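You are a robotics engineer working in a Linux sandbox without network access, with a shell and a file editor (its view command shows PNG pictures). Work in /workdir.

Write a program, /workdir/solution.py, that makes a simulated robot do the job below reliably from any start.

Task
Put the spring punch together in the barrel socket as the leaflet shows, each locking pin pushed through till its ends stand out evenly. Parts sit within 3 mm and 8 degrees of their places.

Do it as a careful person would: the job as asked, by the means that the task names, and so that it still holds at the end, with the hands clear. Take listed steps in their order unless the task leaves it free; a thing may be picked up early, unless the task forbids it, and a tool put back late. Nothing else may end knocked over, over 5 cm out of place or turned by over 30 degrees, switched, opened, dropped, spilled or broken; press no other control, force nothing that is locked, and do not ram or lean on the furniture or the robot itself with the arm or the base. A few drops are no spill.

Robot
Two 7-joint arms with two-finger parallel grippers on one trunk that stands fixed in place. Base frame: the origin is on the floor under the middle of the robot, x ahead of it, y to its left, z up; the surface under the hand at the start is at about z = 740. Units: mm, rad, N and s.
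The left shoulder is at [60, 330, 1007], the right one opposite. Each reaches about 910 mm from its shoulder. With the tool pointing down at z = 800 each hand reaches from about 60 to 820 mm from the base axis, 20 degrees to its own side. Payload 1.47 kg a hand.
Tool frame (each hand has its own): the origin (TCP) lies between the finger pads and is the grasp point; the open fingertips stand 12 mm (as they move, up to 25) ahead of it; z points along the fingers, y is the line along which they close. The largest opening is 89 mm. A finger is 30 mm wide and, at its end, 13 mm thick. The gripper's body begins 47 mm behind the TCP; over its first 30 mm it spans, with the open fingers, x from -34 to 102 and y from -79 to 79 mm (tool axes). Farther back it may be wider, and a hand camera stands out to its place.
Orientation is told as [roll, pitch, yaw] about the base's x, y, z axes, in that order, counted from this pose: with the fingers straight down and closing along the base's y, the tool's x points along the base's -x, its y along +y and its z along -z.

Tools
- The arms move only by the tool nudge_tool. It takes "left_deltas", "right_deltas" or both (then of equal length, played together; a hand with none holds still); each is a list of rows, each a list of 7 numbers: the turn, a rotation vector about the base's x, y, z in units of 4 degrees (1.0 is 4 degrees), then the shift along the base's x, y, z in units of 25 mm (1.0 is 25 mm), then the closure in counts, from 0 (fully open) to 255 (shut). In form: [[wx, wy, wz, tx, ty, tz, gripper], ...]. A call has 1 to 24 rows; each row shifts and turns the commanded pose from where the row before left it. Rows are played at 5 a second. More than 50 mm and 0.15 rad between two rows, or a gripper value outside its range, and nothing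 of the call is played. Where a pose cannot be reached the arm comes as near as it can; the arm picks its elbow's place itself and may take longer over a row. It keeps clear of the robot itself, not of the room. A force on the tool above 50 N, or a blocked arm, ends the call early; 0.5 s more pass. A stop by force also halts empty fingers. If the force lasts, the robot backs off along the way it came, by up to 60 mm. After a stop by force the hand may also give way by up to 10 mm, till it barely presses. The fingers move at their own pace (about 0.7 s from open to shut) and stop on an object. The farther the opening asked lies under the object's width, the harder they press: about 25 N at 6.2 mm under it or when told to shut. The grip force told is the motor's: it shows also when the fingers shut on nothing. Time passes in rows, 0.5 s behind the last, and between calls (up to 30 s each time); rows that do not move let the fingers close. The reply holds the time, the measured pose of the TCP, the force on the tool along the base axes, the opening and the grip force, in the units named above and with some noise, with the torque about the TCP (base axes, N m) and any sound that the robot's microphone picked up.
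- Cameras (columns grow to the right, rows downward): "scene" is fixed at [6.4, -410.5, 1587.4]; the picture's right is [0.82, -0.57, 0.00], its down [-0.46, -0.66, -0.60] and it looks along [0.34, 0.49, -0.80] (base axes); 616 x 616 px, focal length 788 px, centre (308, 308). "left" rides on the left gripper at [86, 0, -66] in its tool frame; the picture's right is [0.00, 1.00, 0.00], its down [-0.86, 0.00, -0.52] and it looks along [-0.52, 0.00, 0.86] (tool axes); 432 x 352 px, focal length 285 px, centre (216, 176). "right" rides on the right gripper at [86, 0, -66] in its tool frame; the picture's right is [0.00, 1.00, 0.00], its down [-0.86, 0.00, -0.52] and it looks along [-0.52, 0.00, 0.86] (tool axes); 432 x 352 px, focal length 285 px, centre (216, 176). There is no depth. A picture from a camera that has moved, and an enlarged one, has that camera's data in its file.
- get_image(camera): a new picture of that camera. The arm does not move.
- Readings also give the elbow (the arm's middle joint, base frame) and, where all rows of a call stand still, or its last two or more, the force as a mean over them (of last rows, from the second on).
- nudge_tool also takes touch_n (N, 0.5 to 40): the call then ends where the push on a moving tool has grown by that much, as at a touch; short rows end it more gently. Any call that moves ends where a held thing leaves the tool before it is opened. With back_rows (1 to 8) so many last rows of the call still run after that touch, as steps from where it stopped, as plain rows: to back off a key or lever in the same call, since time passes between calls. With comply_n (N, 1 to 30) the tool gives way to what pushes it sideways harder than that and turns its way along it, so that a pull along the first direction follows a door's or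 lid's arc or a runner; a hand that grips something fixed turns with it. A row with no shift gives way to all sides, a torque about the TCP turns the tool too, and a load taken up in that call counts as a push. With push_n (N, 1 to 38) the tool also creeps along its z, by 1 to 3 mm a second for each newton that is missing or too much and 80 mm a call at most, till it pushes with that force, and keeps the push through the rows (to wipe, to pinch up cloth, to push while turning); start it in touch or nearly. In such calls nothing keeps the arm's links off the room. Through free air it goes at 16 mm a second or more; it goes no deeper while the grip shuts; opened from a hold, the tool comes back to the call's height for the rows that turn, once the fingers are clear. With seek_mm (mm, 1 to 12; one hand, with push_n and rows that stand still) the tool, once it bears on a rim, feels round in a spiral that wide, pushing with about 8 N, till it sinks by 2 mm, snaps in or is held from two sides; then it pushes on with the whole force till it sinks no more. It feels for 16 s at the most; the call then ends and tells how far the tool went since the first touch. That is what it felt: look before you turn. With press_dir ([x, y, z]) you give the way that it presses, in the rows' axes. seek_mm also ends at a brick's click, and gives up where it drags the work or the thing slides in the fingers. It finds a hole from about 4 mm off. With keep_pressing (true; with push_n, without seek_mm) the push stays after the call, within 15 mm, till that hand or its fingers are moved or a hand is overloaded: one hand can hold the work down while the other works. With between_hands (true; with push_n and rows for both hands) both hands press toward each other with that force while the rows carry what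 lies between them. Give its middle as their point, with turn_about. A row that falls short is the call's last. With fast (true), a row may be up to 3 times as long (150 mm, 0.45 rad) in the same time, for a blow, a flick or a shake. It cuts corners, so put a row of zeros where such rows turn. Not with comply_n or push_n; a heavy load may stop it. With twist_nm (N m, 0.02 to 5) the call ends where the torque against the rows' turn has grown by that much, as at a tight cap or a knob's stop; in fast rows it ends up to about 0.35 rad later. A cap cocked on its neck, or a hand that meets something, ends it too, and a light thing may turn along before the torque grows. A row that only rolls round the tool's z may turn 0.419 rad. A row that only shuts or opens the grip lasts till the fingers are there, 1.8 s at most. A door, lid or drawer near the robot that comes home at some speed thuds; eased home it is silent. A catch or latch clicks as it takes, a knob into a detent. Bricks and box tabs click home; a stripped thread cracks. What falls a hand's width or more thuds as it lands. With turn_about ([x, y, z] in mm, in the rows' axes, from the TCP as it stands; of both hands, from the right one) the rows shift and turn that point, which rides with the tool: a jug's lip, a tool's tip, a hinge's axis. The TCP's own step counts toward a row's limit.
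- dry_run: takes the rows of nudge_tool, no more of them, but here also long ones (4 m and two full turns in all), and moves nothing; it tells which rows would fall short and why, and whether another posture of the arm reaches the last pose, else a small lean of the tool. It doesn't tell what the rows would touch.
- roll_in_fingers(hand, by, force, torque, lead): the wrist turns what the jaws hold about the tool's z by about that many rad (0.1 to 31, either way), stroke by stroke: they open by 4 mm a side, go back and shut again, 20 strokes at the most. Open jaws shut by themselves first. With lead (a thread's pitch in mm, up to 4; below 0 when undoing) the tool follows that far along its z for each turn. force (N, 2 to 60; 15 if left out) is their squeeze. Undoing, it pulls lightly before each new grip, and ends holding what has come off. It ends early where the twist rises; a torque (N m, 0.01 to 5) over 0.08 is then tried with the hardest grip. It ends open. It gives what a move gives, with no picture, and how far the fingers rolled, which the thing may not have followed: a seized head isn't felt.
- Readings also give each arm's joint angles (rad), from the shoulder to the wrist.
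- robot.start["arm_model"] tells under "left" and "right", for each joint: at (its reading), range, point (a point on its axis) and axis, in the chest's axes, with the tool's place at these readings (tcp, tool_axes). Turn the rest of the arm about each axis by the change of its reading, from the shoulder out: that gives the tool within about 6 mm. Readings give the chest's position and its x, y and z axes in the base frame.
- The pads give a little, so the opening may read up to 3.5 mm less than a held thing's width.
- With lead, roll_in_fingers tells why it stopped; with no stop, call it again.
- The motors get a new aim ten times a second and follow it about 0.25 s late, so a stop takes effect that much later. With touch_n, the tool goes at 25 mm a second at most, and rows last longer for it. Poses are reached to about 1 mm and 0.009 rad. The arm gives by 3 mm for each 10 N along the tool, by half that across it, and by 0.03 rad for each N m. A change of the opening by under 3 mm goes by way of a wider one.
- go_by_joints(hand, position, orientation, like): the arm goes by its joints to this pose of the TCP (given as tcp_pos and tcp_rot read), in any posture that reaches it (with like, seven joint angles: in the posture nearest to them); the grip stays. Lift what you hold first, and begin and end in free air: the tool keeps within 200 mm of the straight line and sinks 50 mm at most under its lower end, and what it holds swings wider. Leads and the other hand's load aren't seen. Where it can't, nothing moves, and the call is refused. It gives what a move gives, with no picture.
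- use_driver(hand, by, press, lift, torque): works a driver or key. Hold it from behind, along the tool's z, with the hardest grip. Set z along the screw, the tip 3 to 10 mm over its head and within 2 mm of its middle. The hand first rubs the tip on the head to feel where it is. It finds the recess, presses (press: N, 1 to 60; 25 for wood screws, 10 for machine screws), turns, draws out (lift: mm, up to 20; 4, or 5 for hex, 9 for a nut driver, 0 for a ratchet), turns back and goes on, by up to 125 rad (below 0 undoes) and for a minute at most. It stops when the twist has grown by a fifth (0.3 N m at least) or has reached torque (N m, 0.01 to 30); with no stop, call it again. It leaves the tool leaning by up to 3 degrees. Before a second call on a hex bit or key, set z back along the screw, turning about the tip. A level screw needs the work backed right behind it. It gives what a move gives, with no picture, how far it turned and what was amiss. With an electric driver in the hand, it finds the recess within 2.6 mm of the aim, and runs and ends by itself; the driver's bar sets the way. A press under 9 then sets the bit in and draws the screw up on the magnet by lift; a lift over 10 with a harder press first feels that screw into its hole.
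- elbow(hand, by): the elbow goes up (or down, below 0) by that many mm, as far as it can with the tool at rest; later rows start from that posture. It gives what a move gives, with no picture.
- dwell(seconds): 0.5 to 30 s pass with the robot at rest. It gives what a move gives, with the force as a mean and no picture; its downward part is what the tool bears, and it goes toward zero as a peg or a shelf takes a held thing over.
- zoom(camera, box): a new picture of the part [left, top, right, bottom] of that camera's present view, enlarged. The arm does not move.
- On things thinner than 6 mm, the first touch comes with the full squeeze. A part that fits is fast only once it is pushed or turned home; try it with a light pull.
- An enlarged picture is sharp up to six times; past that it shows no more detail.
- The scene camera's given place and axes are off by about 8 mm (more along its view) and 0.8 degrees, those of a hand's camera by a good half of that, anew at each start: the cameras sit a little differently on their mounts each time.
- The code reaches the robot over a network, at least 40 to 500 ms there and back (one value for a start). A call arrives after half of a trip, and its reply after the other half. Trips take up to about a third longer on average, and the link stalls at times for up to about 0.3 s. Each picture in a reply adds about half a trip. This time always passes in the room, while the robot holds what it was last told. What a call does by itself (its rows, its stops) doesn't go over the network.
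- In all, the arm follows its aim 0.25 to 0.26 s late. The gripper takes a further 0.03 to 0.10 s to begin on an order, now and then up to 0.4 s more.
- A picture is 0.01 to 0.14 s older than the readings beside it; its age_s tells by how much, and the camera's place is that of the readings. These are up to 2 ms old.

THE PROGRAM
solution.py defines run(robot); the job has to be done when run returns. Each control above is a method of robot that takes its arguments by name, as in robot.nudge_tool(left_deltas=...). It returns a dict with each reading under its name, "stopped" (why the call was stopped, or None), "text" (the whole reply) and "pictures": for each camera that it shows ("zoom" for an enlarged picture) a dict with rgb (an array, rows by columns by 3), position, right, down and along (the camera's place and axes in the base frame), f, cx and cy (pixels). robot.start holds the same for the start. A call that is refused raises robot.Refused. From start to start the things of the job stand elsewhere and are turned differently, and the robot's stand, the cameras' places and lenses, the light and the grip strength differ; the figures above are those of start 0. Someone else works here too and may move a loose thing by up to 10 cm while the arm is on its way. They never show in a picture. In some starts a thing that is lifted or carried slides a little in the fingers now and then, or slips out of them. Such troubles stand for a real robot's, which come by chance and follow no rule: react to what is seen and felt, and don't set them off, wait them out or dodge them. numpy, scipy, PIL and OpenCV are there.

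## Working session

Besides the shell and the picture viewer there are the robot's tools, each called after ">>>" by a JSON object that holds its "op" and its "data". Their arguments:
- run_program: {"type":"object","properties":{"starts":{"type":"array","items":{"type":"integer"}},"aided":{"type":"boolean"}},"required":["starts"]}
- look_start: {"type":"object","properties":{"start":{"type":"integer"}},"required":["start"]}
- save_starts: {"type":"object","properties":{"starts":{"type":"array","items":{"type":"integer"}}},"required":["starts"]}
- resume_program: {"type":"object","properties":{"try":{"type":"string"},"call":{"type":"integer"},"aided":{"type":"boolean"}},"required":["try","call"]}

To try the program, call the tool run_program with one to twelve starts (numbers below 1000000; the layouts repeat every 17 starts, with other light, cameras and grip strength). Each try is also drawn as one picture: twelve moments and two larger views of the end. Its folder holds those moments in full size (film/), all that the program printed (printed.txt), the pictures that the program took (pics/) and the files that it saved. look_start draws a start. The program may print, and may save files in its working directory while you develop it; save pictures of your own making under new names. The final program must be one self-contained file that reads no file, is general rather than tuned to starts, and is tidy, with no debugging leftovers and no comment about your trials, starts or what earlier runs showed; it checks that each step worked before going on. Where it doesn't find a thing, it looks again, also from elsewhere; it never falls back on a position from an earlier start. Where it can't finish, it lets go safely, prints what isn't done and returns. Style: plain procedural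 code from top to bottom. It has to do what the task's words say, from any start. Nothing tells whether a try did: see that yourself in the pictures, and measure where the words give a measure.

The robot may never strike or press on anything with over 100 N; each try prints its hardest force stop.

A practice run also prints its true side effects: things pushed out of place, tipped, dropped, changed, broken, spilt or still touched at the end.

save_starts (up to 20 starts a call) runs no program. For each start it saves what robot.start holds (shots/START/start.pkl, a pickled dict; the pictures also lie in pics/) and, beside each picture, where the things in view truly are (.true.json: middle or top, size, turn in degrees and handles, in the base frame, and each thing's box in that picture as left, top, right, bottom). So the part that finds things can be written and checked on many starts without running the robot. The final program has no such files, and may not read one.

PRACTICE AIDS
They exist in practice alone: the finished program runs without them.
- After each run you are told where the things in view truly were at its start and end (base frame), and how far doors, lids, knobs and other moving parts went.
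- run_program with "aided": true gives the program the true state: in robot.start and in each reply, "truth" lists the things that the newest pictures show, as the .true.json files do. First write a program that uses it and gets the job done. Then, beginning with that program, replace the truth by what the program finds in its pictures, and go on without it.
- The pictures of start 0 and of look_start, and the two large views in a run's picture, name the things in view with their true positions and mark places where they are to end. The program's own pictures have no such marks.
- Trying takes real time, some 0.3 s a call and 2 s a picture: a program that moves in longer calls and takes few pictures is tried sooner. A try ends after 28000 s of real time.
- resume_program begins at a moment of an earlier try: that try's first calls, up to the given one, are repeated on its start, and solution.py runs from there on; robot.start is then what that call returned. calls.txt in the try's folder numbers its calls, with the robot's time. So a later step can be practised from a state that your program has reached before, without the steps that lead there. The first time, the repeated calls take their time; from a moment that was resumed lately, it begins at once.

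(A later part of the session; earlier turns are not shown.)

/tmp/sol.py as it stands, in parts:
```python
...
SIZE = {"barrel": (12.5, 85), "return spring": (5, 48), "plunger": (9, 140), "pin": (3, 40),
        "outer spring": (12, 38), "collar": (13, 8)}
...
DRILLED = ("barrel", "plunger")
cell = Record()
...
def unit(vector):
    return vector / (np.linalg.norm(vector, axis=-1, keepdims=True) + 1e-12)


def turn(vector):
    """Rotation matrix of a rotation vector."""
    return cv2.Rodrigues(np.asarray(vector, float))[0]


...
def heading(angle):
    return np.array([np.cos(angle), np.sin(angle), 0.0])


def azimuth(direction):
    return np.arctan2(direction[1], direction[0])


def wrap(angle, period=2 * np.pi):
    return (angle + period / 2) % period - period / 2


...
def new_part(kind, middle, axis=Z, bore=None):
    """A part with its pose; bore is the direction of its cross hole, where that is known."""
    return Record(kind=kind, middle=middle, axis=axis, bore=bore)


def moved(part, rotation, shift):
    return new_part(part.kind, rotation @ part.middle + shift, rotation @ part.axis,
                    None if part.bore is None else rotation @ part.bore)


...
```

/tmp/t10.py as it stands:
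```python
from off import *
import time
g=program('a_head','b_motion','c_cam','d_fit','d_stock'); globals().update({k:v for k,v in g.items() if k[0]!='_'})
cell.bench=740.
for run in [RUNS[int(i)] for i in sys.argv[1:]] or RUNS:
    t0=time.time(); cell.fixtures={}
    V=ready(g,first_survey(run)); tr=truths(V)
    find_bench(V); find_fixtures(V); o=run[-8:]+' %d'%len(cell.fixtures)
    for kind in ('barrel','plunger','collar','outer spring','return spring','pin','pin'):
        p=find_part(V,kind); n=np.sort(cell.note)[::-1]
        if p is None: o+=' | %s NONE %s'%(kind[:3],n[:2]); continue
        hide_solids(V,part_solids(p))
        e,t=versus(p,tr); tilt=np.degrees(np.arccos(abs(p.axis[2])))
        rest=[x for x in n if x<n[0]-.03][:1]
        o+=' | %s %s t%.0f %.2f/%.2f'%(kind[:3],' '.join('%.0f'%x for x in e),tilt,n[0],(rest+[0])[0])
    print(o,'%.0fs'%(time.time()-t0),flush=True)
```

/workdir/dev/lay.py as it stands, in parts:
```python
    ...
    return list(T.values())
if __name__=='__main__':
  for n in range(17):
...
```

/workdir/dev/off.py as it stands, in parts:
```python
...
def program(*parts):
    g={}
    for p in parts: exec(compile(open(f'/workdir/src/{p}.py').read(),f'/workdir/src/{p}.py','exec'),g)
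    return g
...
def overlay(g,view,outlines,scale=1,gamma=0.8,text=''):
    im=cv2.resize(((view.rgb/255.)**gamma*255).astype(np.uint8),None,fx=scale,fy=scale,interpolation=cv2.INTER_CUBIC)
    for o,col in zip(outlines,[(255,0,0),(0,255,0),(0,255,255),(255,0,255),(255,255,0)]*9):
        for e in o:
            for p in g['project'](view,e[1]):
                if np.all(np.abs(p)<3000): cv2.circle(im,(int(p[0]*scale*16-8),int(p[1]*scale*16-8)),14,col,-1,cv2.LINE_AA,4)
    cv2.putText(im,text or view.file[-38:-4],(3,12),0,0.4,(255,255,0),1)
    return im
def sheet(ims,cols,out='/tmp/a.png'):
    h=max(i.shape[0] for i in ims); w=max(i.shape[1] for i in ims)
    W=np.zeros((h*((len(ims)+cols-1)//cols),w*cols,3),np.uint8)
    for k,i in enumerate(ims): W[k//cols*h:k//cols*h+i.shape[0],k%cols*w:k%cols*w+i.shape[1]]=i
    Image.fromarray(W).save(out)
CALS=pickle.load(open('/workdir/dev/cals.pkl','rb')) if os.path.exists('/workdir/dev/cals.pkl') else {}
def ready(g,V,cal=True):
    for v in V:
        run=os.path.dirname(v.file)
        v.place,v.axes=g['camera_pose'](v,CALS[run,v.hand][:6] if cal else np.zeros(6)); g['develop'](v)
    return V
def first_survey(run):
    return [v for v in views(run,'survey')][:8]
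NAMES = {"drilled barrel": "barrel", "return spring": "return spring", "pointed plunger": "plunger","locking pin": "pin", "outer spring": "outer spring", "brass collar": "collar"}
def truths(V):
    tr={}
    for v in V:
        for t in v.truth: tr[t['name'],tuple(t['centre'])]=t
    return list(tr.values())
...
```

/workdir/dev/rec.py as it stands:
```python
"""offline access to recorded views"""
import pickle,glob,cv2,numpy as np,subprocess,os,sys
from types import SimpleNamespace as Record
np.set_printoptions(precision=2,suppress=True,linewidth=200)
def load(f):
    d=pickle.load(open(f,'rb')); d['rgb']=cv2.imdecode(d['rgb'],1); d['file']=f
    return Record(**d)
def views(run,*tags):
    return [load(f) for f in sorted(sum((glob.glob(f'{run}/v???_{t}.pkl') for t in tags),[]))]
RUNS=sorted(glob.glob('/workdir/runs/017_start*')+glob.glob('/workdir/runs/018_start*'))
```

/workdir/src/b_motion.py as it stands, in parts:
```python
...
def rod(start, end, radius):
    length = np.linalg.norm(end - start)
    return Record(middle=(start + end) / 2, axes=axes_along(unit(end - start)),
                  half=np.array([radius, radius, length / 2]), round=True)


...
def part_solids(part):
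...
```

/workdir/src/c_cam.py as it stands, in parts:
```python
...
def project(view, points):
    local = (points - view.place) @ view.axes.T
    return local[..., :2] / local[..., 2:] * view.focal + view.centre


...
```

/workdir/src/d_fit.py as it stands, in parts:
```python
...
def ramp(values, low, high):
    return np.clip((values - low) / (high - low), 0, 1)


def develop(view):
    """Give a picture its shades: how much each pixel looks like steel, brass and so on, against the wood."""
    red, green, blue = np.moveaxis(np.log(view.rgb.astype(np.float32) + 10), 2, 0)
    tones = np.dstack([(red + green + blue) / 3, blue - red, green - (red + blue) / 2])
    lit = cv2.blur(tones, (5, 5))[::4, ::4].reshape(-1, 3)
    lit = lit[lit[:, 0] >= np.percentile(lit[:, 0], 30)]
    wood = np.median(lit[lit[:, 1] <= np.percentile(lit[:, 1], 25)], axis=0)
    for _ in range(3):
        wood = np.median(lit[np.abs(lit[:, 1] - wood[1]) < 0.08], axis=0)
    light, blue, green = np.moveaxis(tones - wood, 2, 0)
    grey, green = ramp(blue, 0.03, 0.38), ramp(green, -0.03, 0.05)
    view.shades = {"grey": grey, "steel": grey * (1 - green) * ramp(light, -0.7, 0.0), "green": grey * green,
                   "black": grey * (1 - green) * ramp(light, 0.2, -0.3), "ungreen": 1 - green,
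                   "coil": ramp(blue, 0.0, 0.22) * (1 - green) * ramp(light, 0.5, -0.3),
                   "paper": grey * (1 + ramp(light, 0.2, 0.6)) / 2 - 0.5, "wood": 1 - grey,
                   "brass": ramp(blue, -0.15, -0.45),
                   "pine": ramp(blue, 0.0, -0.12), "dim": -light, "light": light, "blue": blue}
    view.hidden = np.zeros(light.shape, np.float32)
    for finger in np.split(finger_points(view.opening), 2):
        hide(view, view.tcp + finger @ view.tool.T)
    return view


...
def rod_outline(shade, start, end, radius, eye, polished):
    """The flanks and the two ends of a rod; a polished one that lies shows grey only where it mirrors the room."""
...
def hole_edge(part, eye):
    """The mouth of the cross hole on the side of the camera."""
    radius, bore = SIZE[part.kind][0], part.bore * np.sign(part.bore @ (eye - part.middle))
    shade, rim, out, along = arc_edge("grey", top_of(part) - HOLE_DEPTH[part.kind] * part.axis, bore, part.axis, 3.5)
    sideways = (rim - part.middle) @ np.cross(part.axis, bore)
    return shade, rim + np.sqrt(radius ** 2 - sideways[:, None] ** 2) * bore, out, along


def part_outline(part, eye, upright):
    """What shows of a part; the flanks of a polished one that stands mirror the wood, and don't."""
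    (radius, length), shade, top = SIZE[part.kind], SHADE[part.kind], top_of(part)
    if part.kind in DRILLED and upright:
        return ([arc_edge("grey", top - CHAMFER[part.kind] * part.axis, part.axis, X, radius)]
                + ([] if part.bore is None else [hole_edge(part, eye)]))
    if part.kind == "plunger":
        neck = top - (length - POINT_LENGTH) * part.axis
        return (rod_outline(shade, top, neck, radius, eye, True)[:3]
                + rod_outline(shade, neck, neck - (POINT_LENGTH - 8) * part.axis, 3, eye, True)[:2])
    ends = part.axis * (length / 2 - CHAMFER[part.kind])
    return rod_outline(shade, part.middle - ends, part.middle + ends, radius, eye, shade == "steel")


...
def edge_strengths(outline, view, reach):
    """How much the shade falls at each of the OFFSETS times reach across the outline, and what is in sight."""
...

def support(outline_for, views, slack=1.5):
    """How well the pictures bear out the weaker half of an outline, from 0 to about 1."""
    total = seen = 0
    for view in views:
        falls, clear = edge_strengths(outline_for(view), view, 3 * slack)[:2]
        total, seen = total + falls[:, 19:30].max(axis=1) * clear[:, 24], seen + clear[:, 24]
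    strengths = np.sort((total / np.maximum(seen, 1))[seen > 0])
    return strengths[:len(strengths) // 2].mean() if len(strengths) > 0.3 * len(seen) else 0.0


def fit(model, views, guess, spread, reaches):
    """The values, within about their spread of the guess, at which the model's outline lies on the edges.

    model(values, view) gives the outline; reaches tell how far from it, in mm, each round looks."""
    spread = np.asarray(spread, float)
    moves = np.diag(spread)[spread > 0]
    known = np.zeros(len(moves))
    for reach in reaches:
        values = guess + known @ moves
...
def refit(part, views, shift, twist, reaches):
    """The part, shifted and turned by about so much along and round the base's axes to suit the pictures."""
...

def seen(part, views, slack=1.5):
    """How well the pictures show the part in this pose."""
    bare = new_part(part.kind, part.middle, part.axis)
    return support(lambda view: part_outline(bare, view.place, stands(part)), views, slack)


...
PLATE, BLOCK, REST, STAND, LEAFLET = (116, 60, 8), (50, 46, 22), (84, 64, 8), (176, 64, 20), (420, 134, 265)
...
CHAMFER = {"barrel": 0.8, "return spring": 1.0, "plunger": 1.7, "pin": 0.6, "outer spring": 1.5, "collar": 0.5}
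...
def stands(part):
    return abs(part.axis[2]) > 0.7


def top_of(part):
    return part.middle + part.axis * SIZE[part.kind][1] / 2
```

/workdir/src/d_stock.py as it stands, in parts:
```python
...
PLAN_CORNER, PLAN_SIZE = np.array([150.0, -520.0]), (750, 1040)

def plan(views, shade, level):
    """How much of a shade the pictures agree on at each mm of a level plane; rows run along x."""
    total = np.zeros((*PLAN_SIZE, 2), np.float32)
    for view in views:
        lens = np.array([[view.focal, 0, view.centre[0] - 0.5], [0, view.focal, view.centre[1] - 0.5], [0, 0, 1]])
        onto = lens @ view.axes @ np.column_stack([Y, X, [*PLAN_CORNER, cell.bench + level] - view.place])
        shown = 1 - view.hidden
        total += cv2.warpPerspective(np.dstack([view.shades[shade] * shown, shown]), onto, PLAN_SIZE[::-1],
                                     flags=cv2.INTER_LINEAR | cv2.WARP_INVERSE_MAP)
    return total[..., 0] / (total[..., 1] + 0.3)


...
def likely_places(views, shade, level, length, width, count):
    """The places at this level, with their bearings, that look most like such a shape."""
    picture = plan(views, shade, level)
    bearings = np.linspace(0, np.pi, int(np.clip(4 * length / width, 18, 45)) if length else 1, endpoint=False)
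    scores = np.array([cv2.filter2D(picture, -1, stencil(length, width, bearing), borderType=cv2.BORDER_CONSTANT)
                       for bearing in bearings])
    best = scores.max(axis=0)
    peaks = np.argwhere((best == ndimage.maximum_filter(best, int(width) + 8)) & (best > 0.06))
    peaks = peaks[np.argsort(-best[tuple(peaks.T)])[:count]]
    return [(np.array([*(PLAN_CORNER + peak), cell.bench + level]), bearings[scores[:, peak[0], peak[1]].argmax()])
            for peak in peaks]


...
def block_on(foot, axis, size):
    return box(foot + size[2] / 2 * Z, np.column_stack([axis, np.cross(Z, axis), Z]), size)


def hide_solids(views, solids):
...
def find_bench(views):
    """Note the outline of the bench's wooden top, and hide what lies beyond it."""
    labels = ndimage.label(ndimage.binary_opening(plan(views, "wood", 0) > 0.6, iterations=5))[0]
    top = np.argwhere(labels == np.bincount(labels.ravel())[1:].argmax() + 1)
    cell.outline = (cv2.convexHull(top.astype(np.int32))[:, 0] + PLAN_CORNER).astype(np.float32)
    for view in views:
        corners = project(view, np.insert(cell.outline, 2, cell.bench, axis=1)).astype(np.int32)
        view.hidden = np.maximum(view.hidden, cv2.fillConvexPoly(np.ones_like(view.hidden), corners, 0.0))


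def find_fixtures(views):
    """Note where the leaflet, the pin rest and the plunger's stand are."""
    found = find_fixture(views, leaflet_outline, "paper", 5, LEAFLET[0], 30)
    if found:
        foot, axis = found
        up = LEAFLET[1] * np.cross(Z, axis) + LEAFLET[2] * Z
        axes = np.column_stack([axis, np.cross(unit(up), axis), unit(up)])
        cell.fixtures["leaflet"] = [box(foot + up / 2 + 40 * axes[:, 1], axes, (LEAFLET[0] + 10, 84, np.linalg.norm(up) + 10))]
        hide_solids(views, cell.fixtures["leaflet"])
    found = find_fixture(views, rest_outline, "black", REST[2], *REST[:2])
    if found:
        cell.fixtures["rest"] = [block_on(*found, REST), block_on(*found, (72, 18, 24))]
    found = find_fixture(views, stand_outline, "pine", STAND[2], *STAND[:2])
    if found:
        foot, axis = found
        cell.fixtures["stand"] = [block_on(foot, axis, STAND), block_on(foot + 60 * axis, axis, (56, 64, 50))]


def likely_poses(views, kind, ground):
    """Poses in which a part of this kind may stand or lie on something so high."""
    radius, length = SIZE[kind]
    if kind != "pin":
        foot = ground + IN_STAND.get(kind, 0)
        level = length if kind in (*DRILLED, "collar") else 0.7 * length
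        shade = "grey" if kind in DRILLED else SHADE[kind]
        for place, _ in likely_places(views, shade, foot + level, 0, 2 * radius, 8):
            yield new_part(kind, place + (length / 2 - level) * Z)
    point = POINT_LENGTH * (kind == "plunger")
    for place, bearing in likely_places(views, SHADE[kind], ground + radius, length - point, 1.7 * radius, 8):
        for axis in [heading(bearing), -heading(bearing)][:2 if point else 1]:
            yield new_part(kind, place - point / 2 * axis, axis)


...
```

```bash
cd /workdir; python3 - <<'EOF'
s=open('src/d_fit.py').read()
s=s.replace('"coil": ramp(blue, 0.0, 0.22) * (1 - green) * ramp(light, 0.5, -0.3),','"coil": ramp(blue, -0.1, 0.2) * (1 - green) * ramp(light, 0.2, -0.5),')
s=s.replace('''    ends = part.axis * (length / 2 - CHAMFER[part.kind])
    return rod_outline(shade, part.middle - ends, part.middle + ends, radius, eye, shade == "steel")
''','''    sunk = 16 * (part.kind == "return spring" and upright)
    return rod_outline(shade, top - CHAMFER[part.kind] * part.axis,
                       top - (length - sunk - CHAMFER[part.kind]) * part.axis, radius, eye, shade == "steel")
''')
open('src/d_fit.py','w').write(s)
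s=open('src/d_stock.py').read()
s=s.replace('''        cell.fixtures["rest"] = [block_on(*found, REST), block_on(*found, (72, 18, 24))]
''','''        cell.fixtures["rest"] = [block_on(*found, REST), block_on(*found, (72, 18, 24))]
        hide_solids(views, cell.fixtures["rest"][1:])
''')
s=s.replace('''def find_fixtures(views):''','''def note_socket(foot, line):
    cell.socket, cell.line = foot, line
    axis = heading(line)
    bolts = [rod(foot + side * 43 * axis, foot + side * 43 * axis + 14 * Z, 7) for side in (1, -1)]
    cell.fixtures["socket"] = [block_on(foot, axis, PLATE), block_on(foot + PLATE[2] * Z, axis, BLOCK), *bolts]


def find_fixtures(views):''')
open('src/d_stock.py','w').write(s)
s=open('/tmp/t10.py').read()
s=s.replace("find_fixtures(V);","find_fixtures(V); note_socket(CALS[run,'left'][6:9],np.pi/2); hide_solids(V,cell.fixtures['socket'][1:]);").replace("        hide_solids(V,part_solids(p))","        if kind!='collar': hide_solids(V,part_solids(p))")
open('/tmp/t10.py','w').write(s)
EOF
(./py /tmp/t10.py 0 1 2 3 4 5 6 7 8 > /tmp/o1 2>&1 &  ./py /tmp/t10.py 9 10 11 12 13 14 15 16 17 > /tmp/o2 2>&1; wait); cat /tmp/o1 /tmp/o2 | cut -d'|' -f1,5-
```

```text
7_start0 4 | out 0 -2 2 t5 0.36/0.22 | ret -1 -0 1 t1 0.36/0.03 | pin -1 -1 4 t86 0.66/0.63 | pin -1 -0 3 t90 0.63/0.09 19s
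7_start1 4 | out -1 -1 -1 t7 0.36/0.22 | ret -2 -1 -2 t4 0.32/0.17 | pin 0 -1 2 t86 0.63/0.58 | pin -0 -0 2 t90 0.58/0.13 19s
7_start2 4 | out -1 -1 -0 t4 0.34/0.22 | ret 0 -1 -0 t0 0.27/0.22 | pin -1 -0 0 t84 0.60/0.50 | pin -1 -1 3 t89 0.50/0.07 20s
7_start3 4 | out 1 -0 2 t4 0.36/0.23 | ret 173 292 0 t2 0.50/0.47 | pin 0 -2 1 t90 0.63/0.59 | pin -0 -0 0 t87 0.59/0.32 15s
7_start5 4 | out -1 1 -3 t3 0.34/0.18 | ret 184 256 0 t1 0.50/0.28 | pin -2 -2 3 t86 0.72/0.56 | pin -2 -0 -0 t87 0.56/0.29 15s
7_start6 4 | out -1 1 1 t4 0.30/0.23 | ret 20 -378 19 t4 0.17/0.14 | pin 1 -2 2 t86 0.56/0.45 | pin -2 -1 -1 t90 0.45/0.08 17s
start106 4 | out 1 2 0 t4 0.36/0.21 | ret 88 -298 -2 t8 0.24/0.21 | pin -3 -0 1 t85 0.65/0.15 | pin -2 -0 0 t85 0.65/0.17 18s
start108 4 | out -1 1 2 t3 0.40/0.16 | ret -168 -87 -22 t90 0.27/0.01 | pin -2 -1 -0 t88 0.55/0.51 | pin -3 0 -1 t89 0.51/0.12 15s
start109 4 | out 0 -3 1 t2 0.30/0.22 | ret 1 -2 1 t1 0.25/0.19 | pin -0 -2 2 t89 0.67/0.57 | pin -0 -1 2 t88 0.57/0.18 19s
start110 4 | out -0 -1 1 t1 0.33/0.16 | ret 1 -1 -2 t3 0.36/0.21 | pin -1 -1 2 t89 0.52/0.11 | pin -1 -1 -2 t89 0.51/0.11 21s
start111 4 | out 2 -1 4 t2 0.29/0.22 | ret 2 -3 3 t3 0.32/0.16 | pin -0 0 3 t90 0.67/0.49 | pin 0 0 7 t86 0.49/0.09 18s
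start112 4 | out -2 -1 0 t2 0.27/0.21 | ret -1 -2 0 t4 0.35/0.22 | pin -2 -0 2 t89 0.65/0.60 | pin -2 -1 1 t86 0.60/0.07 16s
start113 4 | out 67 -400 -8 t88 0.30/0.00 | ret -1 1 -0 t6 0.29/0.21 | pin -2 -1 2 t90 0.67/0.64 | pin -1 -1 4 t89 0.64/0.09 15s
start114 4 | out -2 0 -1 t2 0.34/0.26 | ret -0 -0 1 t2 0.34/0.03 | pin -1 -0 1 t87 0.62/0.57 | pin -1 -0 2 t89 0.57/0.43 15s
start115 4 | out -1 -1 0 t3 0.33/0.20 | ret -1 0 1 t3 0.31/0.20 | pin -2 -1 -0 t84 0.59/0.50 | pin -0 -2 3 t89 0.50/0.14 15s
start116 4 | out 1 2 -0 t4 0.34/0.22 | ret -142 -288 22 t6 0.17/0.14 | pin 1 1 0 t90 0.51/0.46 | pin -0 1 1 t90 0.46/0.07 18s
start117 4 | out 1 -1 2 t6 0.40/0.22 | ret -1 -1 -2 t1 0.31/0.15 | pin 1 -1 3 t87 0.62/0.53 | pin -1 -1 -0 t85 0.53/0.12 14s
start118 4 | out 1 -0 -0 t6 0.35/0.20 | ret -1 -2 -3 t3 0.25/0.16 | pin -1 -2 0 t89 0.60/0.52 | pin -1 0 1 t87 0.52/0.13 19s
```

```bash
cd /workdir; cat > /tmp/t11.py <<'EOF'
from off import *
g=program('a_head','b_motion','c_cam','d_fit','d_stock'); globals().update({k:v for k,v in g.items() if k[0]!='_'})
cell.bench=740.;ims=[]
for i,kind,off in ((3,'return spring',(173,292,0)),(3,'return spring',(0,0,0)),(5,'return spring',(0,0,0)),(6,'return spring',(0,0,0)),(7,'return spring',(0,0,0)),(7,'return spring',(-168,-87,-22)),(15,'return spring',(0,0,0)),(12,'outer spring',(67,-400,-8)),(12,'outer spring',(0,0,0))):
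    V=ready(g,first_survey(RUNS[i])); tr=truths(V); find_bench(V)
    c=np.array([t for t in tr if NAMES.get(t['name'])==kind][0]['centre'],float)+off
    p=new_part(kind,c); row=[]
    for v in V:
        px=project(v,c)
        if 10<px[0]<422 and 10<px[1]<342 and len(row)<4:
            a=overlay(g,v,[part_outline(p,v.place,True)],2,text=' '); b=np.dstack([cv2.resize((v.shades['coil']*(1-.6*v.hidden)*255).astype(np.uint8),None,fx=2,fy=2)]*3)
            x,y=(px*2).astype(int)
            crop=lambda im: np.pad(im,((50,50),(50,50),(0,0)))[y:y+100,x:x+100]
            row.append(np.hstack([crop(a),crop(b)]))
    print(i,kind,seen(p,V),seen(p,V,4))
    ims+=row+[np.zeros((100,200,3),np.uint8)]*(4-len(row))
sheet([cv2.resize(i,None,fx=1.6,fy=1.6) for i in ims],4)
EOF
./py /tmp/t11.py
```

```text
3 return spring 0.505613495318518 0.6886402294039726
3 return spring 0.3758407840901479 0.5568395398911976
5 return spring 0.18117764925971086 0.26164117796080455
6 return spring 0.15630390855562387 0.19476047725904555
7 return spring 0.27059515670273787 0.42272722181819733
7 return spring 0.0 0.0
15 return spring 0.1696617571110505 0.43552221192253965
12 outer spring 0.03513259828969765 0.11893900661241441
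12 outer spring 0.2693583380346518 0.3753158753826505
```

View /tmp/a.png

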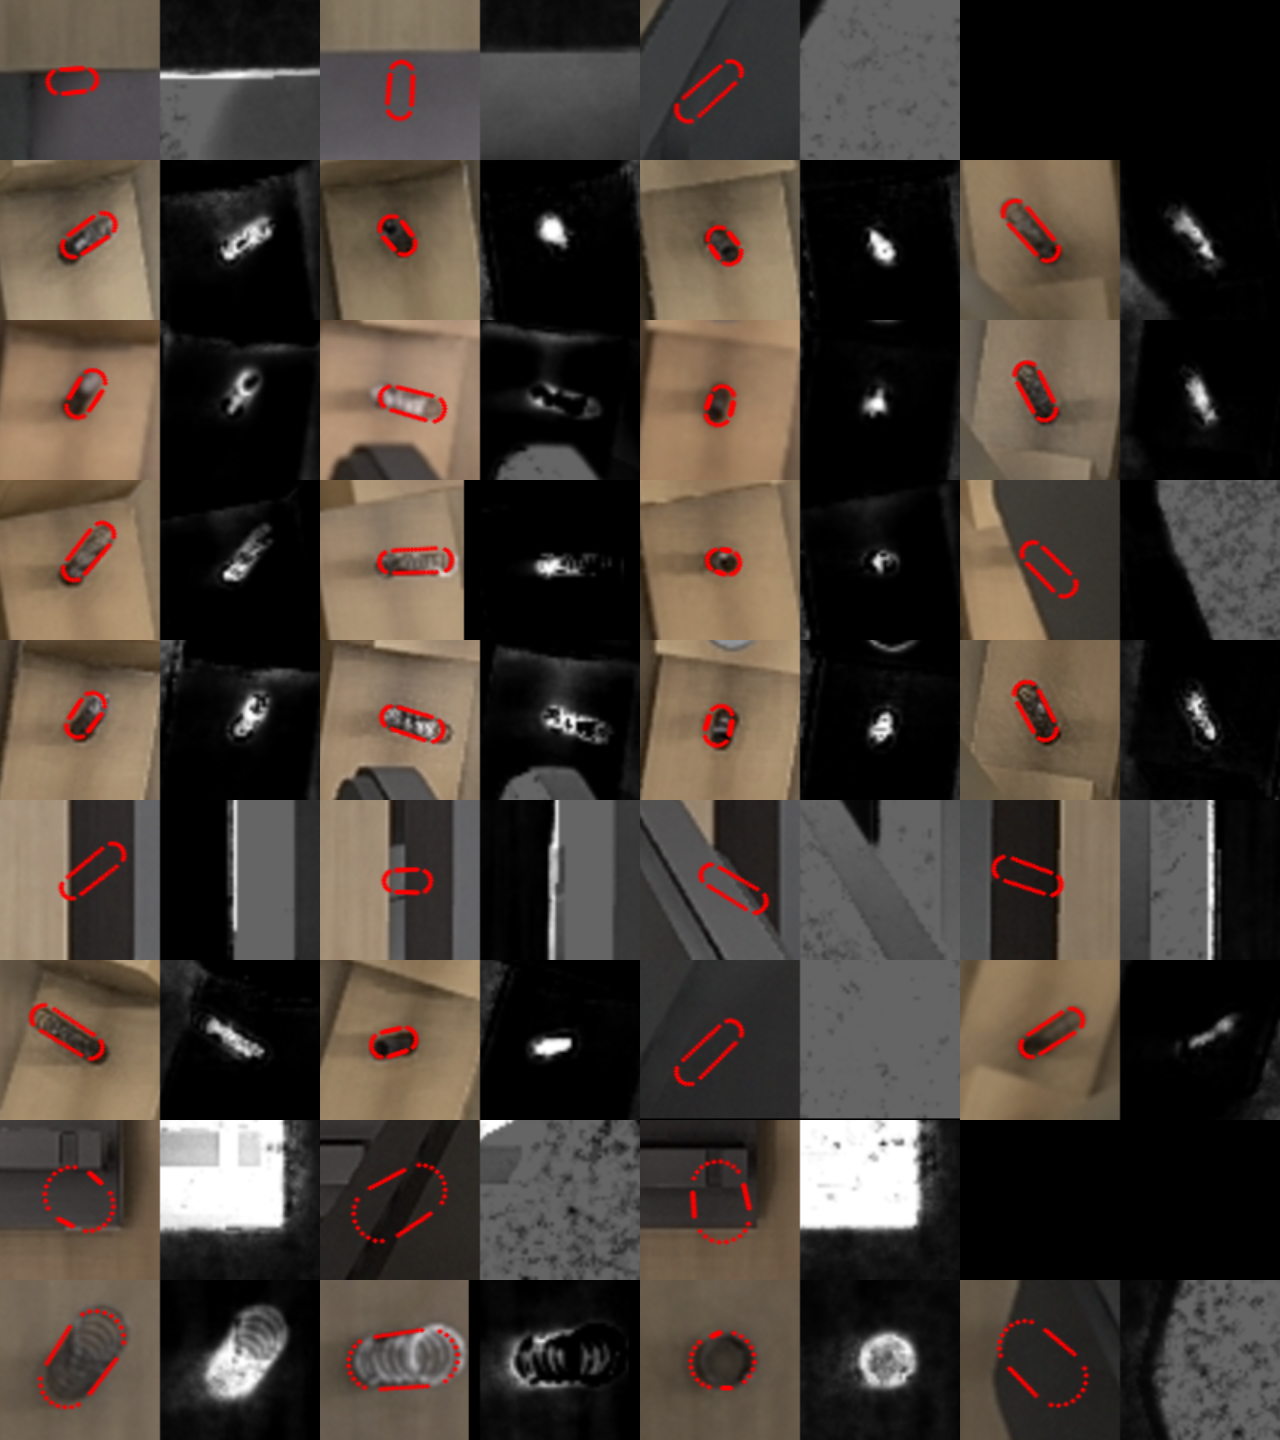

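```bash
cd /workdir; python3 - <<'EOF'
s=open('src/d_fit.py').read()
s=s.replace('"coil": ramp(blue, -0.1, 0.2) * (1 - green) * ramp(light, 0.2, -0.5),','"coil": ramp(blue, -0.08, 0.25) * (1 - green),')
s=s.replace('''    strengths = np.sort((total / np.maximum(seen, 1))[seen > 0])
    return strengths[:len(strengths) // 2].mean() if len(strengths) > 0.3 * len(seen) else 0.0
''','''    strengths = np.sort((total + 0.02) / (seen + 0.25))
    return strengths[:len(strengths) // 2].mean()
''')
open('src/d_fit.py','w').write(s)
s=open('src/d_stock.py').read()
a=s.index('    cell.outline = '); b=s.index('def note_socket')
s=s[:a]+'''    top = cv2.fillConvexPoly(np.zeros(PLAN_SIZE, np.uint8), cv2.convexHull(top[:, ::-1].astype(np.int32)), 1)
    cell.inland = ndimage.distance_transform_edt(top)


'''+s[b:]
s=s.replace('''    """Note the outline of the bench's wooden top, and hide what lies beyond it."""''','''    """Note for each mm of the plan how far it lies inside the edge of the bench's wooden top."""''')
s=s.replace("    picture = plan(views, shade, level)\n","    picture = plan(views, shade, level) * (cell.inland > 3)\n")
s=s.replace("2 * radius, 8)","2 * radius, 12)").replace("1.7 * radius, 8)","1.7 * radius, 12)")
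open('src/d_stock.py','w').write(s)
s=open('/tmp/t10.py').read()
s=s.replace("'return spring','pin','pin'","'pin','pin','return spring'")
open('/tmp/t10.py','w').write(s)
EOF
(./py /tmp/t10.py 0 1 2 3 4 5 6 7 8 > /tmp/o1 2>&1 &  ./py /tmp/t10.py 9 10 11 12 13 14 15 16 17 > /tmp/o2 2>&1; wait); cat /tmp/o1 /tmp/o2
```

```text
7_start0 4 | bar -1 -1 2 t0 0.60/0.07 | plu -0 -0 2 t0 0.59/0.12 | col 1 1 2 t4 0.51/0.33 | out 1 -2 3 t5 0.32/0.22 | pin -1 -1 4 t86 0.63/0.58 | pin -1 -0 3 t90 0.58/0.12 | ret -2 -1 0 t3 0.30/0.09 18s
7_start1 4 | bar -1 -0 2 t0 0.60/0.11 | plu -1 -0 1 t0 0.51/0.03 | col 2 -0 4 t1 0.50/0.35 | out -2 -1 -0 t5 0.42/0.19 | pin 0 -1 2 t86 0.61/0.55 | pin -0 -0 2 t90 0.55/0.09 | ret -1 -2 -2 t3 0.29/0.08 19s
7_start2 4 | bar 7 -0 -1 t90 0.15/0.12 | plu -0 -1 0 t0 0.57/0.08 | col 1 -1 1 t2 0.55/0.33 | out -2 -1 0 t5 0.27/0.22 | pin -1 -0 0 t84 0.58/0.48 | pin -1 -1 3 t89 0.48/0.13 | ret 1 -1 -1 t1 0.27/0.07 23s
7_start3 4 | bar 0 0 3 t0 0.59/0.06 | plu -0 -1 3 t0 0.62/0.07 | col 1 -1 4 t6 0.50/0.36 | out 0 -1 2 t4 0.32/0.19 | pin -0 -0 0 t87 0.56/0.07 | pin 0 -2 1 t90 0.55/0.07 | ret 1 2 1 t3 0.30/0.08 20s
7_start5 4 | bar -1 -1 2 t0 0.61/0.08 | plu -0 -0 1 t0 0.60/0.02 | col 1 2 0 t2 0.56/0.34 | out -1 0 -1 t3 0.41/0.16 | pin -2 -2 3 t86 0.65/0.54 | pin -2 -0 -0 t87 0.54/0.12 | ret -1 1 -1 t1 0.26/0.09 21s
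7_start6 4 | bar 1 -0 2 t0 0.49/0.06 | plu -0 -0 3 t0 0.56/0.08 | col 1 0 3 t2 0.45/0.24 | out -1 -0 3 t3 0.30/0.15 | pin 1 -2 2 t86 0.54/0.21 | pin 0 -0 4 t84 0.25/0.21 | ret 4 -1 1 t5 0.21/0.08 30s
start106 4 | bar -1 0 2 t0 0.42/0.06 | plu -1 -0 2 t0 0.51/0.07 | col -2 -2 -1 t2 0.51/0.35 | out -1 2 1 t4 0.29/0.16 | pin -3 -0 1 t85 0.61/0.06 | pin -2 -0 0 t85 0.61/0.08 | ret NONE [0.09 0.09] 25s
start108 4 | bar -1 1 2 t0 0.59/0.07 | plu -1 0 2 t0 0.58/0.09 | col -2 1 2 t5 0.50/0.34 | out -1 0 4 t3 0.36/0.16 | pin -2 -1 -0 t88 0.53/0.28 | pin -3 0 -1 t89 0.28/0.10 | ret -1 -1 -1 t1 0.30/0.07 19s
start109 4 | bar -0 -2 1 t0 0.17/0.10 | plu -1 -1 2 t0 0.61/0.19 | col -0 -0 0 t2 0.57/0.28 | out 1 -3 3 t1 0.33/0.14 | pin -0 -2 2 t89 0.64/0.55 | pin -0 -1 2 t88 0.55/0.08 | ret -3 -4 -1 t2 0.23/0.07 25s
start110 4 | bar 0 1 4 t0 0.58/0.12 | plu 1 -0 3 t0 0.61/0.08 | col 1 -1 4 t1 0.51/0.26 | out -1 -3 4 t5 0.33/0.15 | pin -1 -1 2 t89 0.50/0.07 | pin -1 -1 -2 t89 0.49/0.13 | ret 0 -1 0 t3 0.29/0.07 17s
start111 4 | bar 2 -2 5 t0 0.58/0.14 | plu 1 -1 4 t0 0.54/0.08 | col 3 -2 6 t2 0.49/0.41 | out 1 -1 5 t2 0.24/0.14 | pin -0 0 3 t90 0.61/0.46 | pin 0 0 7 t86 0.46/0.14 | ret 1 -3 2 t4 0.33/0.09 21s
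start112 4 | bar -0 -1 1 t0 0.54/0.16 | plu -1 -1 2 t0 0.59/0.04 | col -0 -0 1 t0 0.49/0.28 | out 113 -350 1 t4 0.17/0.12 | pin -2 -0 2 t89 0.63/0.57 | pin -2 -1 1 t86 0.57/0.08 | ret -0 -2 2 t2 0.34/0.07 22s
start113 4 | bar 129 -99 -1 t0 0.16/0.10 | plu -0 -0 2 t0 0.55/0.06 | col -1 0 4 t3 0.50/0.32 | out -9 -1 -7 t88 0.11/0.08 | pin -1 -1 4 t89 0.62/0.12 | pin -2 -1 2 t90 0.61/0.12 | ret -2 2 -1 t6 0.27/0.11 26s
start114 4 | bar -0 0 3 t0 0.59/0.06 | plu 0 1 2 t0 0.62/0.04 | col 0 0 3 t4 0.52/0.40 | out 114 -311 1 t5 0.21/0.16 | pin -1 -0 1 t87 0.60/0.54 | pin -1 -0 2 t89 0.54/0.13 | ret NONE [0.07 0.05] 30s
start115 4 | bar -1 -0 1 t0 0.61/0.10 | plu -1 0 0 t0 0.49/0.05 | col 0 0 -2 t5 0.53/0.20 | out -2 -1 0 t3 0.33/0.17 | pin -2 -1 -0 t84 0.57/0.48 | pin -0 -2 3 t89 0.48/0.06 | ret -0 -1 -2 t2 0.34/0.12 23s
start116 4 | bar 1 1 3 t0 0.49/0.29 | plu 0 -0 2 t0 0.55/0.14 | col 1 2 -0 t3 0.60/0.49 | out 1 1 3 t2 0.23/0.17 | pin 1 1 0 t90 0.49/0.44 | pin -0 1 1 t90 0.44/0.01 | ret NONE [0.08 0.08] 26s
start117 4 | bar -1 -0 1 t0 0.38/0.13 | plu -0 -1 1 t0 0.65/0.07 | col 0 -1 3 t2 0.62/0.39 | out 1 -2 3 t6 0.31/0.19 | pin 1 -1 3 t87 0.60/0.51 | pin -1 -1 -0 t85 0.51/0.05 | ret 1 -2 0 t3 0.32/0.10 19s
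start118 4 | bar -1 0 4 t0 0.60/0.09 | plu -1 1 -0 t0 0.53/0.08 | col -1 3 -0 t2 0.48/0.35 | out 1 -1 1 t4 0.29/0.17 | pin -1 -2 0 t89 0.57/0.50 | pin -1 0 1 t87 0.50/0.07 | ret -1 -3 -1 t2 0.27/0.12 19s
```

```bash
cd /workdir; python3 - <<'EOF'
s=open('src/d_fit.py').read()
a=s.index('def support('); b=s.index('def fit(')
s=s[:a]+'''def support(outline_for, views, slack=1.5):
    """How well the two best pictures bear out the weaker half of an outline, from 0 to about 1."""
    scores = []
    for view in views:
        falls, clear = edge_strengths(outline_for(view), view, 3 * slack)[:2]
        strengths = np.sort(np.where(clear[:, 24], falls[:, 19:30].max(axis=1), 0.08))
        scores.append(strengths[:len(strengths) // 2].mean() * (clear[:, 24].mean() > 0.25))
    return np.mean(sorted(scores)[-2:])


'''+s[b:]
open('src/d_fit.py','w').write(s)
s=open('src/d_stock.py').read()
s=s.replace('''def plan(views, shade, level):
    """How much of a shade the pictures agree on at each mm of a level plane; rows run along x."""''','''def plan(views, shade, level, width=None):
    """How much of a shade, in patches up to this width, the pictures show at each mm of a level plane."""''')
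s=s.replace('''        shown = 1 - view.hidden
        total += cv2.warpPerspective(np.dstack([view.shades[shade] * shown, shown]), onto, PLAN_SIZE[::-1],''','''        picture, shown = view.shades[shade], 1 - view.hidden
        if width:
            size = int(1.2 * width * view.focal / (view.place[2] - cell.bench - level)) + 4
            picture = cv2.morphologyEx(picture, cv2.MORPH_TOPHAT, np.ones((size, size)))
        total += cv2.warpPerspective(np.dstack([picture * shown, shown]), onto, PLAN_SIZE[::-1],''')
s=s.replace("plan(views, shade, level) * (cell.inland > 3)","plan(views, shade, level, None if shade == \"paper\" else width) * (cell.inland > 0)")
s=s.replace("2 * radius, 12)","2 * radius, 8)").replace("1.7 * radius, 12)","1.7 * radius, 8)")
open('src/d_stock.py','w').write(s)
EOF
(./py /tmp/t10.py 0 1 2 3 4 5 6 7 8 > /tmp/o1 2>&1 &  ./py /tmp/t10.py 9 10 11 12 13 14 15 16 17 > /tmp/o2 2>&1; wait); cat /tmp/o1 /tmp/o2
```

```text
7_start0 4 | bar -1 -1 2 t0 0.64/0.33 | plu -0 -0 2 t0 0.66/0.14 | col 1 1 2 t4 0.56/0.34 | out -2 -1 3 t5 0.37/0.09 | pin -1 -1 4 t86 0.73/0.65 | pin -1 -0 3 t90 0.65/0.17 | ret -2 -1 0 t3 0.38/0.04 16s
7_start1 4 | bar -1 -0 2 t0 0.63/0.34 | plu -1 -0 1 t0 0.55/0.16 | col 2 -0 4 t1 0.53/0.41 | out -2 -1 -0 t5 0.45/0.15 | pin 0 -1 2 t86 0.68/0.64 | pin -0 -0 2 t90 0.64/0.22 | ret -2 -2 -2 t4 0.44/0.06 15s
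7_start2 4 | bar 139 157 29 t0 0.32/0.16 | plu -1 -0 -0 t0 0.60/0.15 | col 1 -1 1 t2 0.59/0.35 | out -2 -1 0 t5 0.29/0.21 | pin -1 -0 0 t84 0.58/0.24 | pin -1 -1 3 t89 0.55/0.24 | ret 1 -1 -1 t1 0.27/0.06 16s
7_start3 4 | bar 0 0 3 t0 0.64/0.34 | plu -0 -1 3 t0 0.69/0.02 | col 1 -1 4 t6 0.53/0.35 | out 0 -1 3 t4 0.40/0.18 | pin -0 -0 0 t87 0.62/0.47 | pin 0 -2 1 t90 0.47/0.22 | ret 1 2 1 t3 0.41/0.06 14s
7_start5 4 | bar -1 -1 2 t0 0.66/0.32 | plu -0 -0 1 t0 0.71/0.18 | col 1 2 0 t2 0.61/0.36 | out -1 0 -1 t3 0.45/0.11 | pin -2 -2 3 t86 0.71/0.64 | pin -2 -0 -0 t87 0.64/0.22 | ret -1 1 -1 t1 0.31/0.06 15s
7_start6 4 | bar 1 -0 2 t0 0.53/0.34 | plu -0 -0 3 t0 0.62/0.18 | col 1 0 3 t2 0.47/0.19 | out -1 -0 3 t3 0.41/0.07 | pin 1 -2 2 t86 0.60/0.22 | pin -110 -10 13 t90 0.26/0.22 | ret 4 -1 1 t5 0.20/0.09 20s
start106 4 | bar -1 0 2 t0 0.65/0.35 | plu -1 -0 2 t0 0.54/0.12 | col -2 -2 -1 t2 0.54/0.35 | out -1 1 7 t3 0.25/0.08 | pin -2 -0 0 t85 0.66/0.60 | pin -3 -0 1 t85 0.60/0.26 | ret -3 0 -1 t2 0.25/0.11 15s
start108 4 | bar -1 1 2 t0 0.65/0.31 | plu -1 0 2 t0 0.66/0.16 | col -2 1 2 t5 0.57/0.43 | out -1 0 4 t3 0.37/0.11 | pin -2 -1 -0 t88 0.66/0.24 | pin -110 -9 14 t89 0.29/0.24 | ret -1 -1 -1 t1 0.28/0.08 17s
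start109 4 | bar 136 26 -0 t0 0.33/0.24 | plu -1 -1 2 t0 0.56/0.23 | col -0 -0 0 t2 0.59/0.27 | out 1 -3 3 t1 0.39/0.12 | pin -0 -2 2 t89 0.71/0.60 | pin -0 -1 2 t88 0.60/0.26 | ret -3 -4 -1 t2 0.20/0.08 17s
start110 4 | bar 0 1 4 t0 0.65/0.33 | plu 1 -0 3 t0 0.64/0.14 | col 1 -1 4 t1 0.55/0.36 | out -1 -3 4 t5 0.37/0.14 | pin -1 -1 -2 t89 0.59/0.20 | pin -1 -1 2 t89 0.56/0.20 | ret 0 -1 0 t3 0.33/0.11 18s
start111 4 | bar 2 -2 5 t0 0.61/0.34 | plu 1 -1 4 t0 0.58/0.15 | col 3 -2 6 t2 0.51/0.43 | out 1 -1 4 t5 0.25/0.08 | pin -0 0 3 t90 0.66/0.57 | pin 0 0 7 t86 0.57/0.26 | ret 1 -3 2 t4 0.41/0.06 15s
start112 4 | bar -0 -1 1 t0 0.64/0.36 | plu -1 -1 2 t0 0.70/0.20 | col -0 -0 1 t0 0.56/0.32 | out -3 -1 1 t3 0.39/0.08 | pin -2 -0 2 t89 0.71/0.64 | pin -2 -1 1 t86 0.64/0.22 | ret -0 -2 2 t2 0.35/0.07 16s
start113 4 | bar 212 206 -0 t0 0.32/0.27 | plu -0 -0 1 t0 0.68/0.10 | col -1 0 4 t3 0.55/0.33 | out -2 -0 1 t2 0.34/0.15 | pin -1 -1 4 t89 0.68/0.18 | pin -2 -1 2 t90 0.67/0.19 | ret -2 2 -1 t6 0.33/0.06 14s
start114 4 | bar -0 0 3 t0 0.64/0.33 | plu 0 1 2 t0 0.68/0.20 | col 0 0 3 t4 0.54/0.35 | out -1 1 2 t1 0.40/0.17 | pin -1 -0 1 t87 0.66/0.61 | pin -1 -0 2 t89 0.61/0.24 | ret -0 -1 2 t4 0.38/0.05 15s
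start115 4 | bar -1 -0 1 t0 0.65/0.34 | plu -1 0 0 t0 0.66/0.13 | col 0 0 -2 t5 0.59/0.15 | out -2 -1 0 t3 0.40/0.12 | pin -0 -2 3 t89 0.67/0.04 | pin -2 -1 -0 t84 0.65/0.07 | ret -0 -1 -2 t2 0.35/0.04 14s
start116 3 | bar 1 1 3 t0 0.60/0.33 | plu 0 -0 2 t0 0.59/0.16 | col 1 2 -0 t3 0.63/0.57 | out 1 1 3 t2 0.27/0.03 | pin -0 1 1 t90 0.57/0.54 | pin 1 1 0 t90 0.54/0.07 | ret 1 4 1 t5 0.12/0.05 18s
start117 4 | bar -1 -0 1 t0 0.65/0.35 | plu -0 -1 1 t0 0.68/0.17 | col 0 -1 3 t2 0.69/0.43 | out 1 -2 3 t6 0.37/0.08 | pin 1 -1 3 t87 0.67/0.54 | pin -1 -1 -0 t85 0.54/0.23 | ret 1 -2 0 t3 0.45/0.05 13s
start118 4 | bar -1 0 4 t0 0.62/0.35 | plu -1 1 -0 t0 0.68/0.03 | col -1 3 -0 t2 0.52/0.21 | out 1 -1 1 t4 0.27/0.10 | pin -1 -2 0 t89 0.62/0.02 | pin -1 0 1 t87 0.61/0.03 | ret -1 -3 -1 t2 0.26/0.05 15s
```

```bash
cd /workdir; ls shots | head -30 | tr '\n' ' '; cat > /tmp/t12.py <<'EOF'
from off import *
import json
for s in sorted(glob.glob('/workdir/shots/*'),key=lambda p:int(p.split('/')[-1])):
    n=int(s.split('/')[-1])
    if n>16: continue
    d=pickle.load(open(s+'/start.pkl','rb'))
    run=[r for r in RUNS if int(r.split('start')[-1])%17==n][0]
    tr=truths(first_survey(run)); sock=CALS[run,'left'][6:8]
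    P=np.array([t['centre'][:2] for t in tr if (t['name'] in NAMES) and abs(t['centre'][1])<480])
    lf=[t['centre'][:2] for t in tr if t['name']=='leaflet' and abs(t['centre'][1])<480]
    print(n,np.round(d['left_tcp_pos']),np.round(d['right_tcp_pos']),'socket',sock.round(),'parts rel',(P.min(0)-sock).round(),(P.max(0)-sock).round(),'leaflet',(lf[0]-sock).round())
EOF
./py /tmp/t12.py
```

```text
0 1 10 11 12 13 14 15 16 17 18 19 2 20 21 22 23 24 25 26 27 28 3 31 34 36 4 40 5 53 0 [ 440.  149. 1045.] [ 411. -212. 1023.] socket [317. -10.] parts rel [ -79. -170.] [132. 172.] leaflet [336.  -0.]
1 [ 404.  225. 1032.] [ 352. -169. 1107.] socket [ 317. -110.] parts rel [-68. -89.] [ 95. 350.] leaflet [298.  -8.]
2 [ 382.   81. 1105.] [ 398. -236. 1069.] socket [ 317. -111.] parts rel [-101.  -23.] [164. 202.] leaflet [316.  43.]
3 [ 378.  106. 1104.] [ 372. -274. 1086.] socket [ 317. -110.] parts rel [ -74. -260.] [165. 173.] leaflet [ 291. -100.]
4 [ 393.  244. 1084.] [ 450. -107. 1031.] socket [317. -10.] parts rel [ -93. -270.] [144. 272.] leaflet [189. -51.]
5 [ 436.  155. 1066.] [ 427. -179. 1029.] socket [ 317. -110.] parts rel [ -67. -260.] [112. 187.] leaflet [337.  33.]
6 [ 405.  224. 1086.] [ 379. -100. 1065.] socket [317. -11.] parts rel [-91. -67.] [112. 225.] leaflet [241. -98.]
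7 [ 400.  232. 1064.] [ 375. -110. 1069.] socket [317. -60.] parts rel [-91. -54.] [135. 234.] leaflet [ 247. -115.]
8 [ 368.  136. 1086.] [ 352. -172. 1096.] socket [ 317. -110.] parts rel [-84. -79.] [184. 220.] leaflet [ 294. -129.]
9 [ 446.  124. 1044.] [ 424. -185. 1023.] socket [ 317. -111.] parts rel [ -95. -193.] [133. 258.] leaflet [298.  88.]
10 [ 433.  164. 1034.] [ 424. -187. 1077.] socket [ 317. -110.] parts rel [-72. -65.] [ 98. 220.] leaflet [276. -98.]
11 [ 384.   74. 1064.] [ 403. -226. 1053.] socket [ 317. -111.] parts rel [ -98. -232.] [ 94. 333.] leaflet [291.  70.]
12 [ 434.  160. 1015.] [ 360. -155. 1087.] socket [317. -10.] parts rel [ -73. -235.] [130. 140.] leaflet [272.  96.]
13 [ 428.  175. 1030.] [ 410. -212. 1077.] socket [367. -10.] parts rel [ -69. -222.] [ 98. 235.] leaflet [304.  55.]
14 [ 430.  173. 1036.] [ 431. -165. 1043.] socket [567.  40.] parts rel [ -72. -119.] [116. 137.] leaflet [329. -58.]
15 [ 371.  123. 1072.] [ 432. -276. 1109.] socket [ 317. -110.] parts rel [-80. -19.] [154. 202.] leaflet [327. -80.]
16 [ 396.  240. 1097.] [ 447. -114. 1032.] socket [367. -10.] parts rel [  20. -248.] [176. 331.] leaflet [333.  44.]
```

```bash
cd /workdir; python3 - <<'EOF'
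s=open('src/d_fit.py').read()
s=s.replace("    return np.mean(sorted(scores)[-2:])","    return np.sqrt(max(scores) * sorted(scores)[-2:][0])")
s=s.replace('''def seen(part''','''def mean_strength(outline, view, slack):
    return edge_strengths(outline, view, 3 * slack)[0][:, 19:30].max(axis=1).mean()


def find_bore(part, views):
    """The direction of an upright part's cross hole, or None where the pictures do not show it."""
    def strength(bore):
        trial = new_part(part.kind, part.middle, part.axis, bore)
        return sum(mean_strength([hole_edge(trial, view.place)], view, 0.7) for view in views
                   if abs(unit((view.place - part.middle) * [1, 1, 0]) @ bore) > 0.5)
    bore = max(map(heading, np.radians(np.arange(0, 180, 3))), key=strength)
    cell.note = [strength(heading(a)) for a in np.radians(np.arange(0, 180, 3))]
    return bore if strength(bore) > 0.2 else None


def seen(part''')
open('src/d_fit.py','w').write(s)
EOF
cat > /tmp/t13.py <<'EOF'
from off import *
g=program('a_head','b_motion','c_cam','d_fit','d_stock'); globals().update({k:v for k,v in g.items() if k[0]!='_'})
cell.bench=740.
rng=np.random.default_rng(1)
def true_part(t):
    kind = NAMES[t["name"]]; yaw, tilt = np.radians([t["yaw"], t["tilt"]])
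    return new_part(kind,np.array(t['centre'],float),heading(yaw) if kind == "pin" else heading(yaw - np.pi / 2) * np.sin(tilt) + Z * np.cos(tilt))
def aimed(v,kind):
    ts=[t for t in v.truth if NAMES.get(t['name'])==kind]
    return min(ts,key=lambda t:np.linalg.norm(project(v,np.array(t['centre'],float))-[216,176])) if ts else None
if __name__=='__main__':
  ZT={'barrel':782.5,'plunger':816,'return spring':768,'outer spring':759,'collar':744,'pin':743}
  for kind in SIZE:
    E=[];ims=[]
    for run in RUNS:
        for v in ready(g,views(run,'sight_'+kind.replace(' ',''))):
            t=aimed(v,kind)
            if t is None or (kind!='pin' and t['tilt']>3): continue
            p=true_part(t)
            if np.abs(project(v,top_of(p) if kind in DRILLED else p.middle)-[216,176]).max()>90 or abs(p.middle[2]-ZT[kind])>1: continue
            p.middle[2]=ZT[kind]; q=moved(p,np.eye(3),rng.normal(size=3)*[2,2,0])
            if kind=='pin': q.axis=turn(rng.normal()*.05*Z)@q.axis
            r=refit(q,[v],(3,3,0),(0,0,.1),(8,4,2,1.2))
            e=(r.middle-p.middle)@v.tool; sc=seen(r,[v])
            E.append([e[0],e[1],np.degrees(wrap(azimuth(r.axis)-azimuth(p.axis),np.pi)) if kind=='pin' else 0,sc])
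            ims.append((np.hypot(e[0],e[1]),overlay(g,v,[part_outline(r,v.place,stands(r))],text='%s %s %.2f'%(v.file[-30:-4],e[:2],sc))))
    E=np.array(E); print(kind,len(E),'mean',E.mean(0),'sd',E.std(0),'max',np.abs(E).max(0),'min score',np.sort(E[:,3])[:3])
    ims.sort(key=lambda a:-a[0]); pickle.dump([i for _,i in ims[:2]+ims[-1:]],open('/tmp/w_%s.pkl'%kind,'wb'))
  sheet([cv2.resize(i,None,fx=.72,fy=.72,interpolation=cv2.INTER_AREA) for k in SIZE for i in pickle.load(open('/tmp/w_%s.pkl'%k,'rb'))],6)
EOF
./py /tmp/t13.py
```

```text
barrel 39 mean [-0.13  0.06  0.    0.68] sd [0.66 0.55 0.   0.26] max [1.78 1.27 0.   0.92] min score [0.   0.03 0.05]
return spring 32 mean [0.12 0.05 0.   0.44] sd [0.9  0.72 0.   0.07] max [3.08 1.82 0.   0.54] min score [0.23 0.31 0.34]
plunger 32 mean [-0.1   0.14  0.    0.72] sd [0.68 0.59 0.   0.24] max [1.83 1.16 0.   0.9 ] min score [0.03 0.16 0.19]
pin 82 mean [ 0.25  0.37 -0.17  0.6 ] sd [0.71 0.7  0.72 0.07] max [1.94 1.93 1.69 0.75] min score [0.37 0.42 0.43]
outer spring 33 mean [-0.79  0.16  0.    0.51] sd [1.05 0.64 0.   0.06] max [5.12 1.47 0.   0.6 ] min score [0.28 0.42 0.44]
collar 33 mean [-0.09 -0.04  0.    0.92] sd [0.51 0.64 0.   0.03] max [1.98 1.41 0.   0.95] min score [0.82 0.83 0.88]
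```

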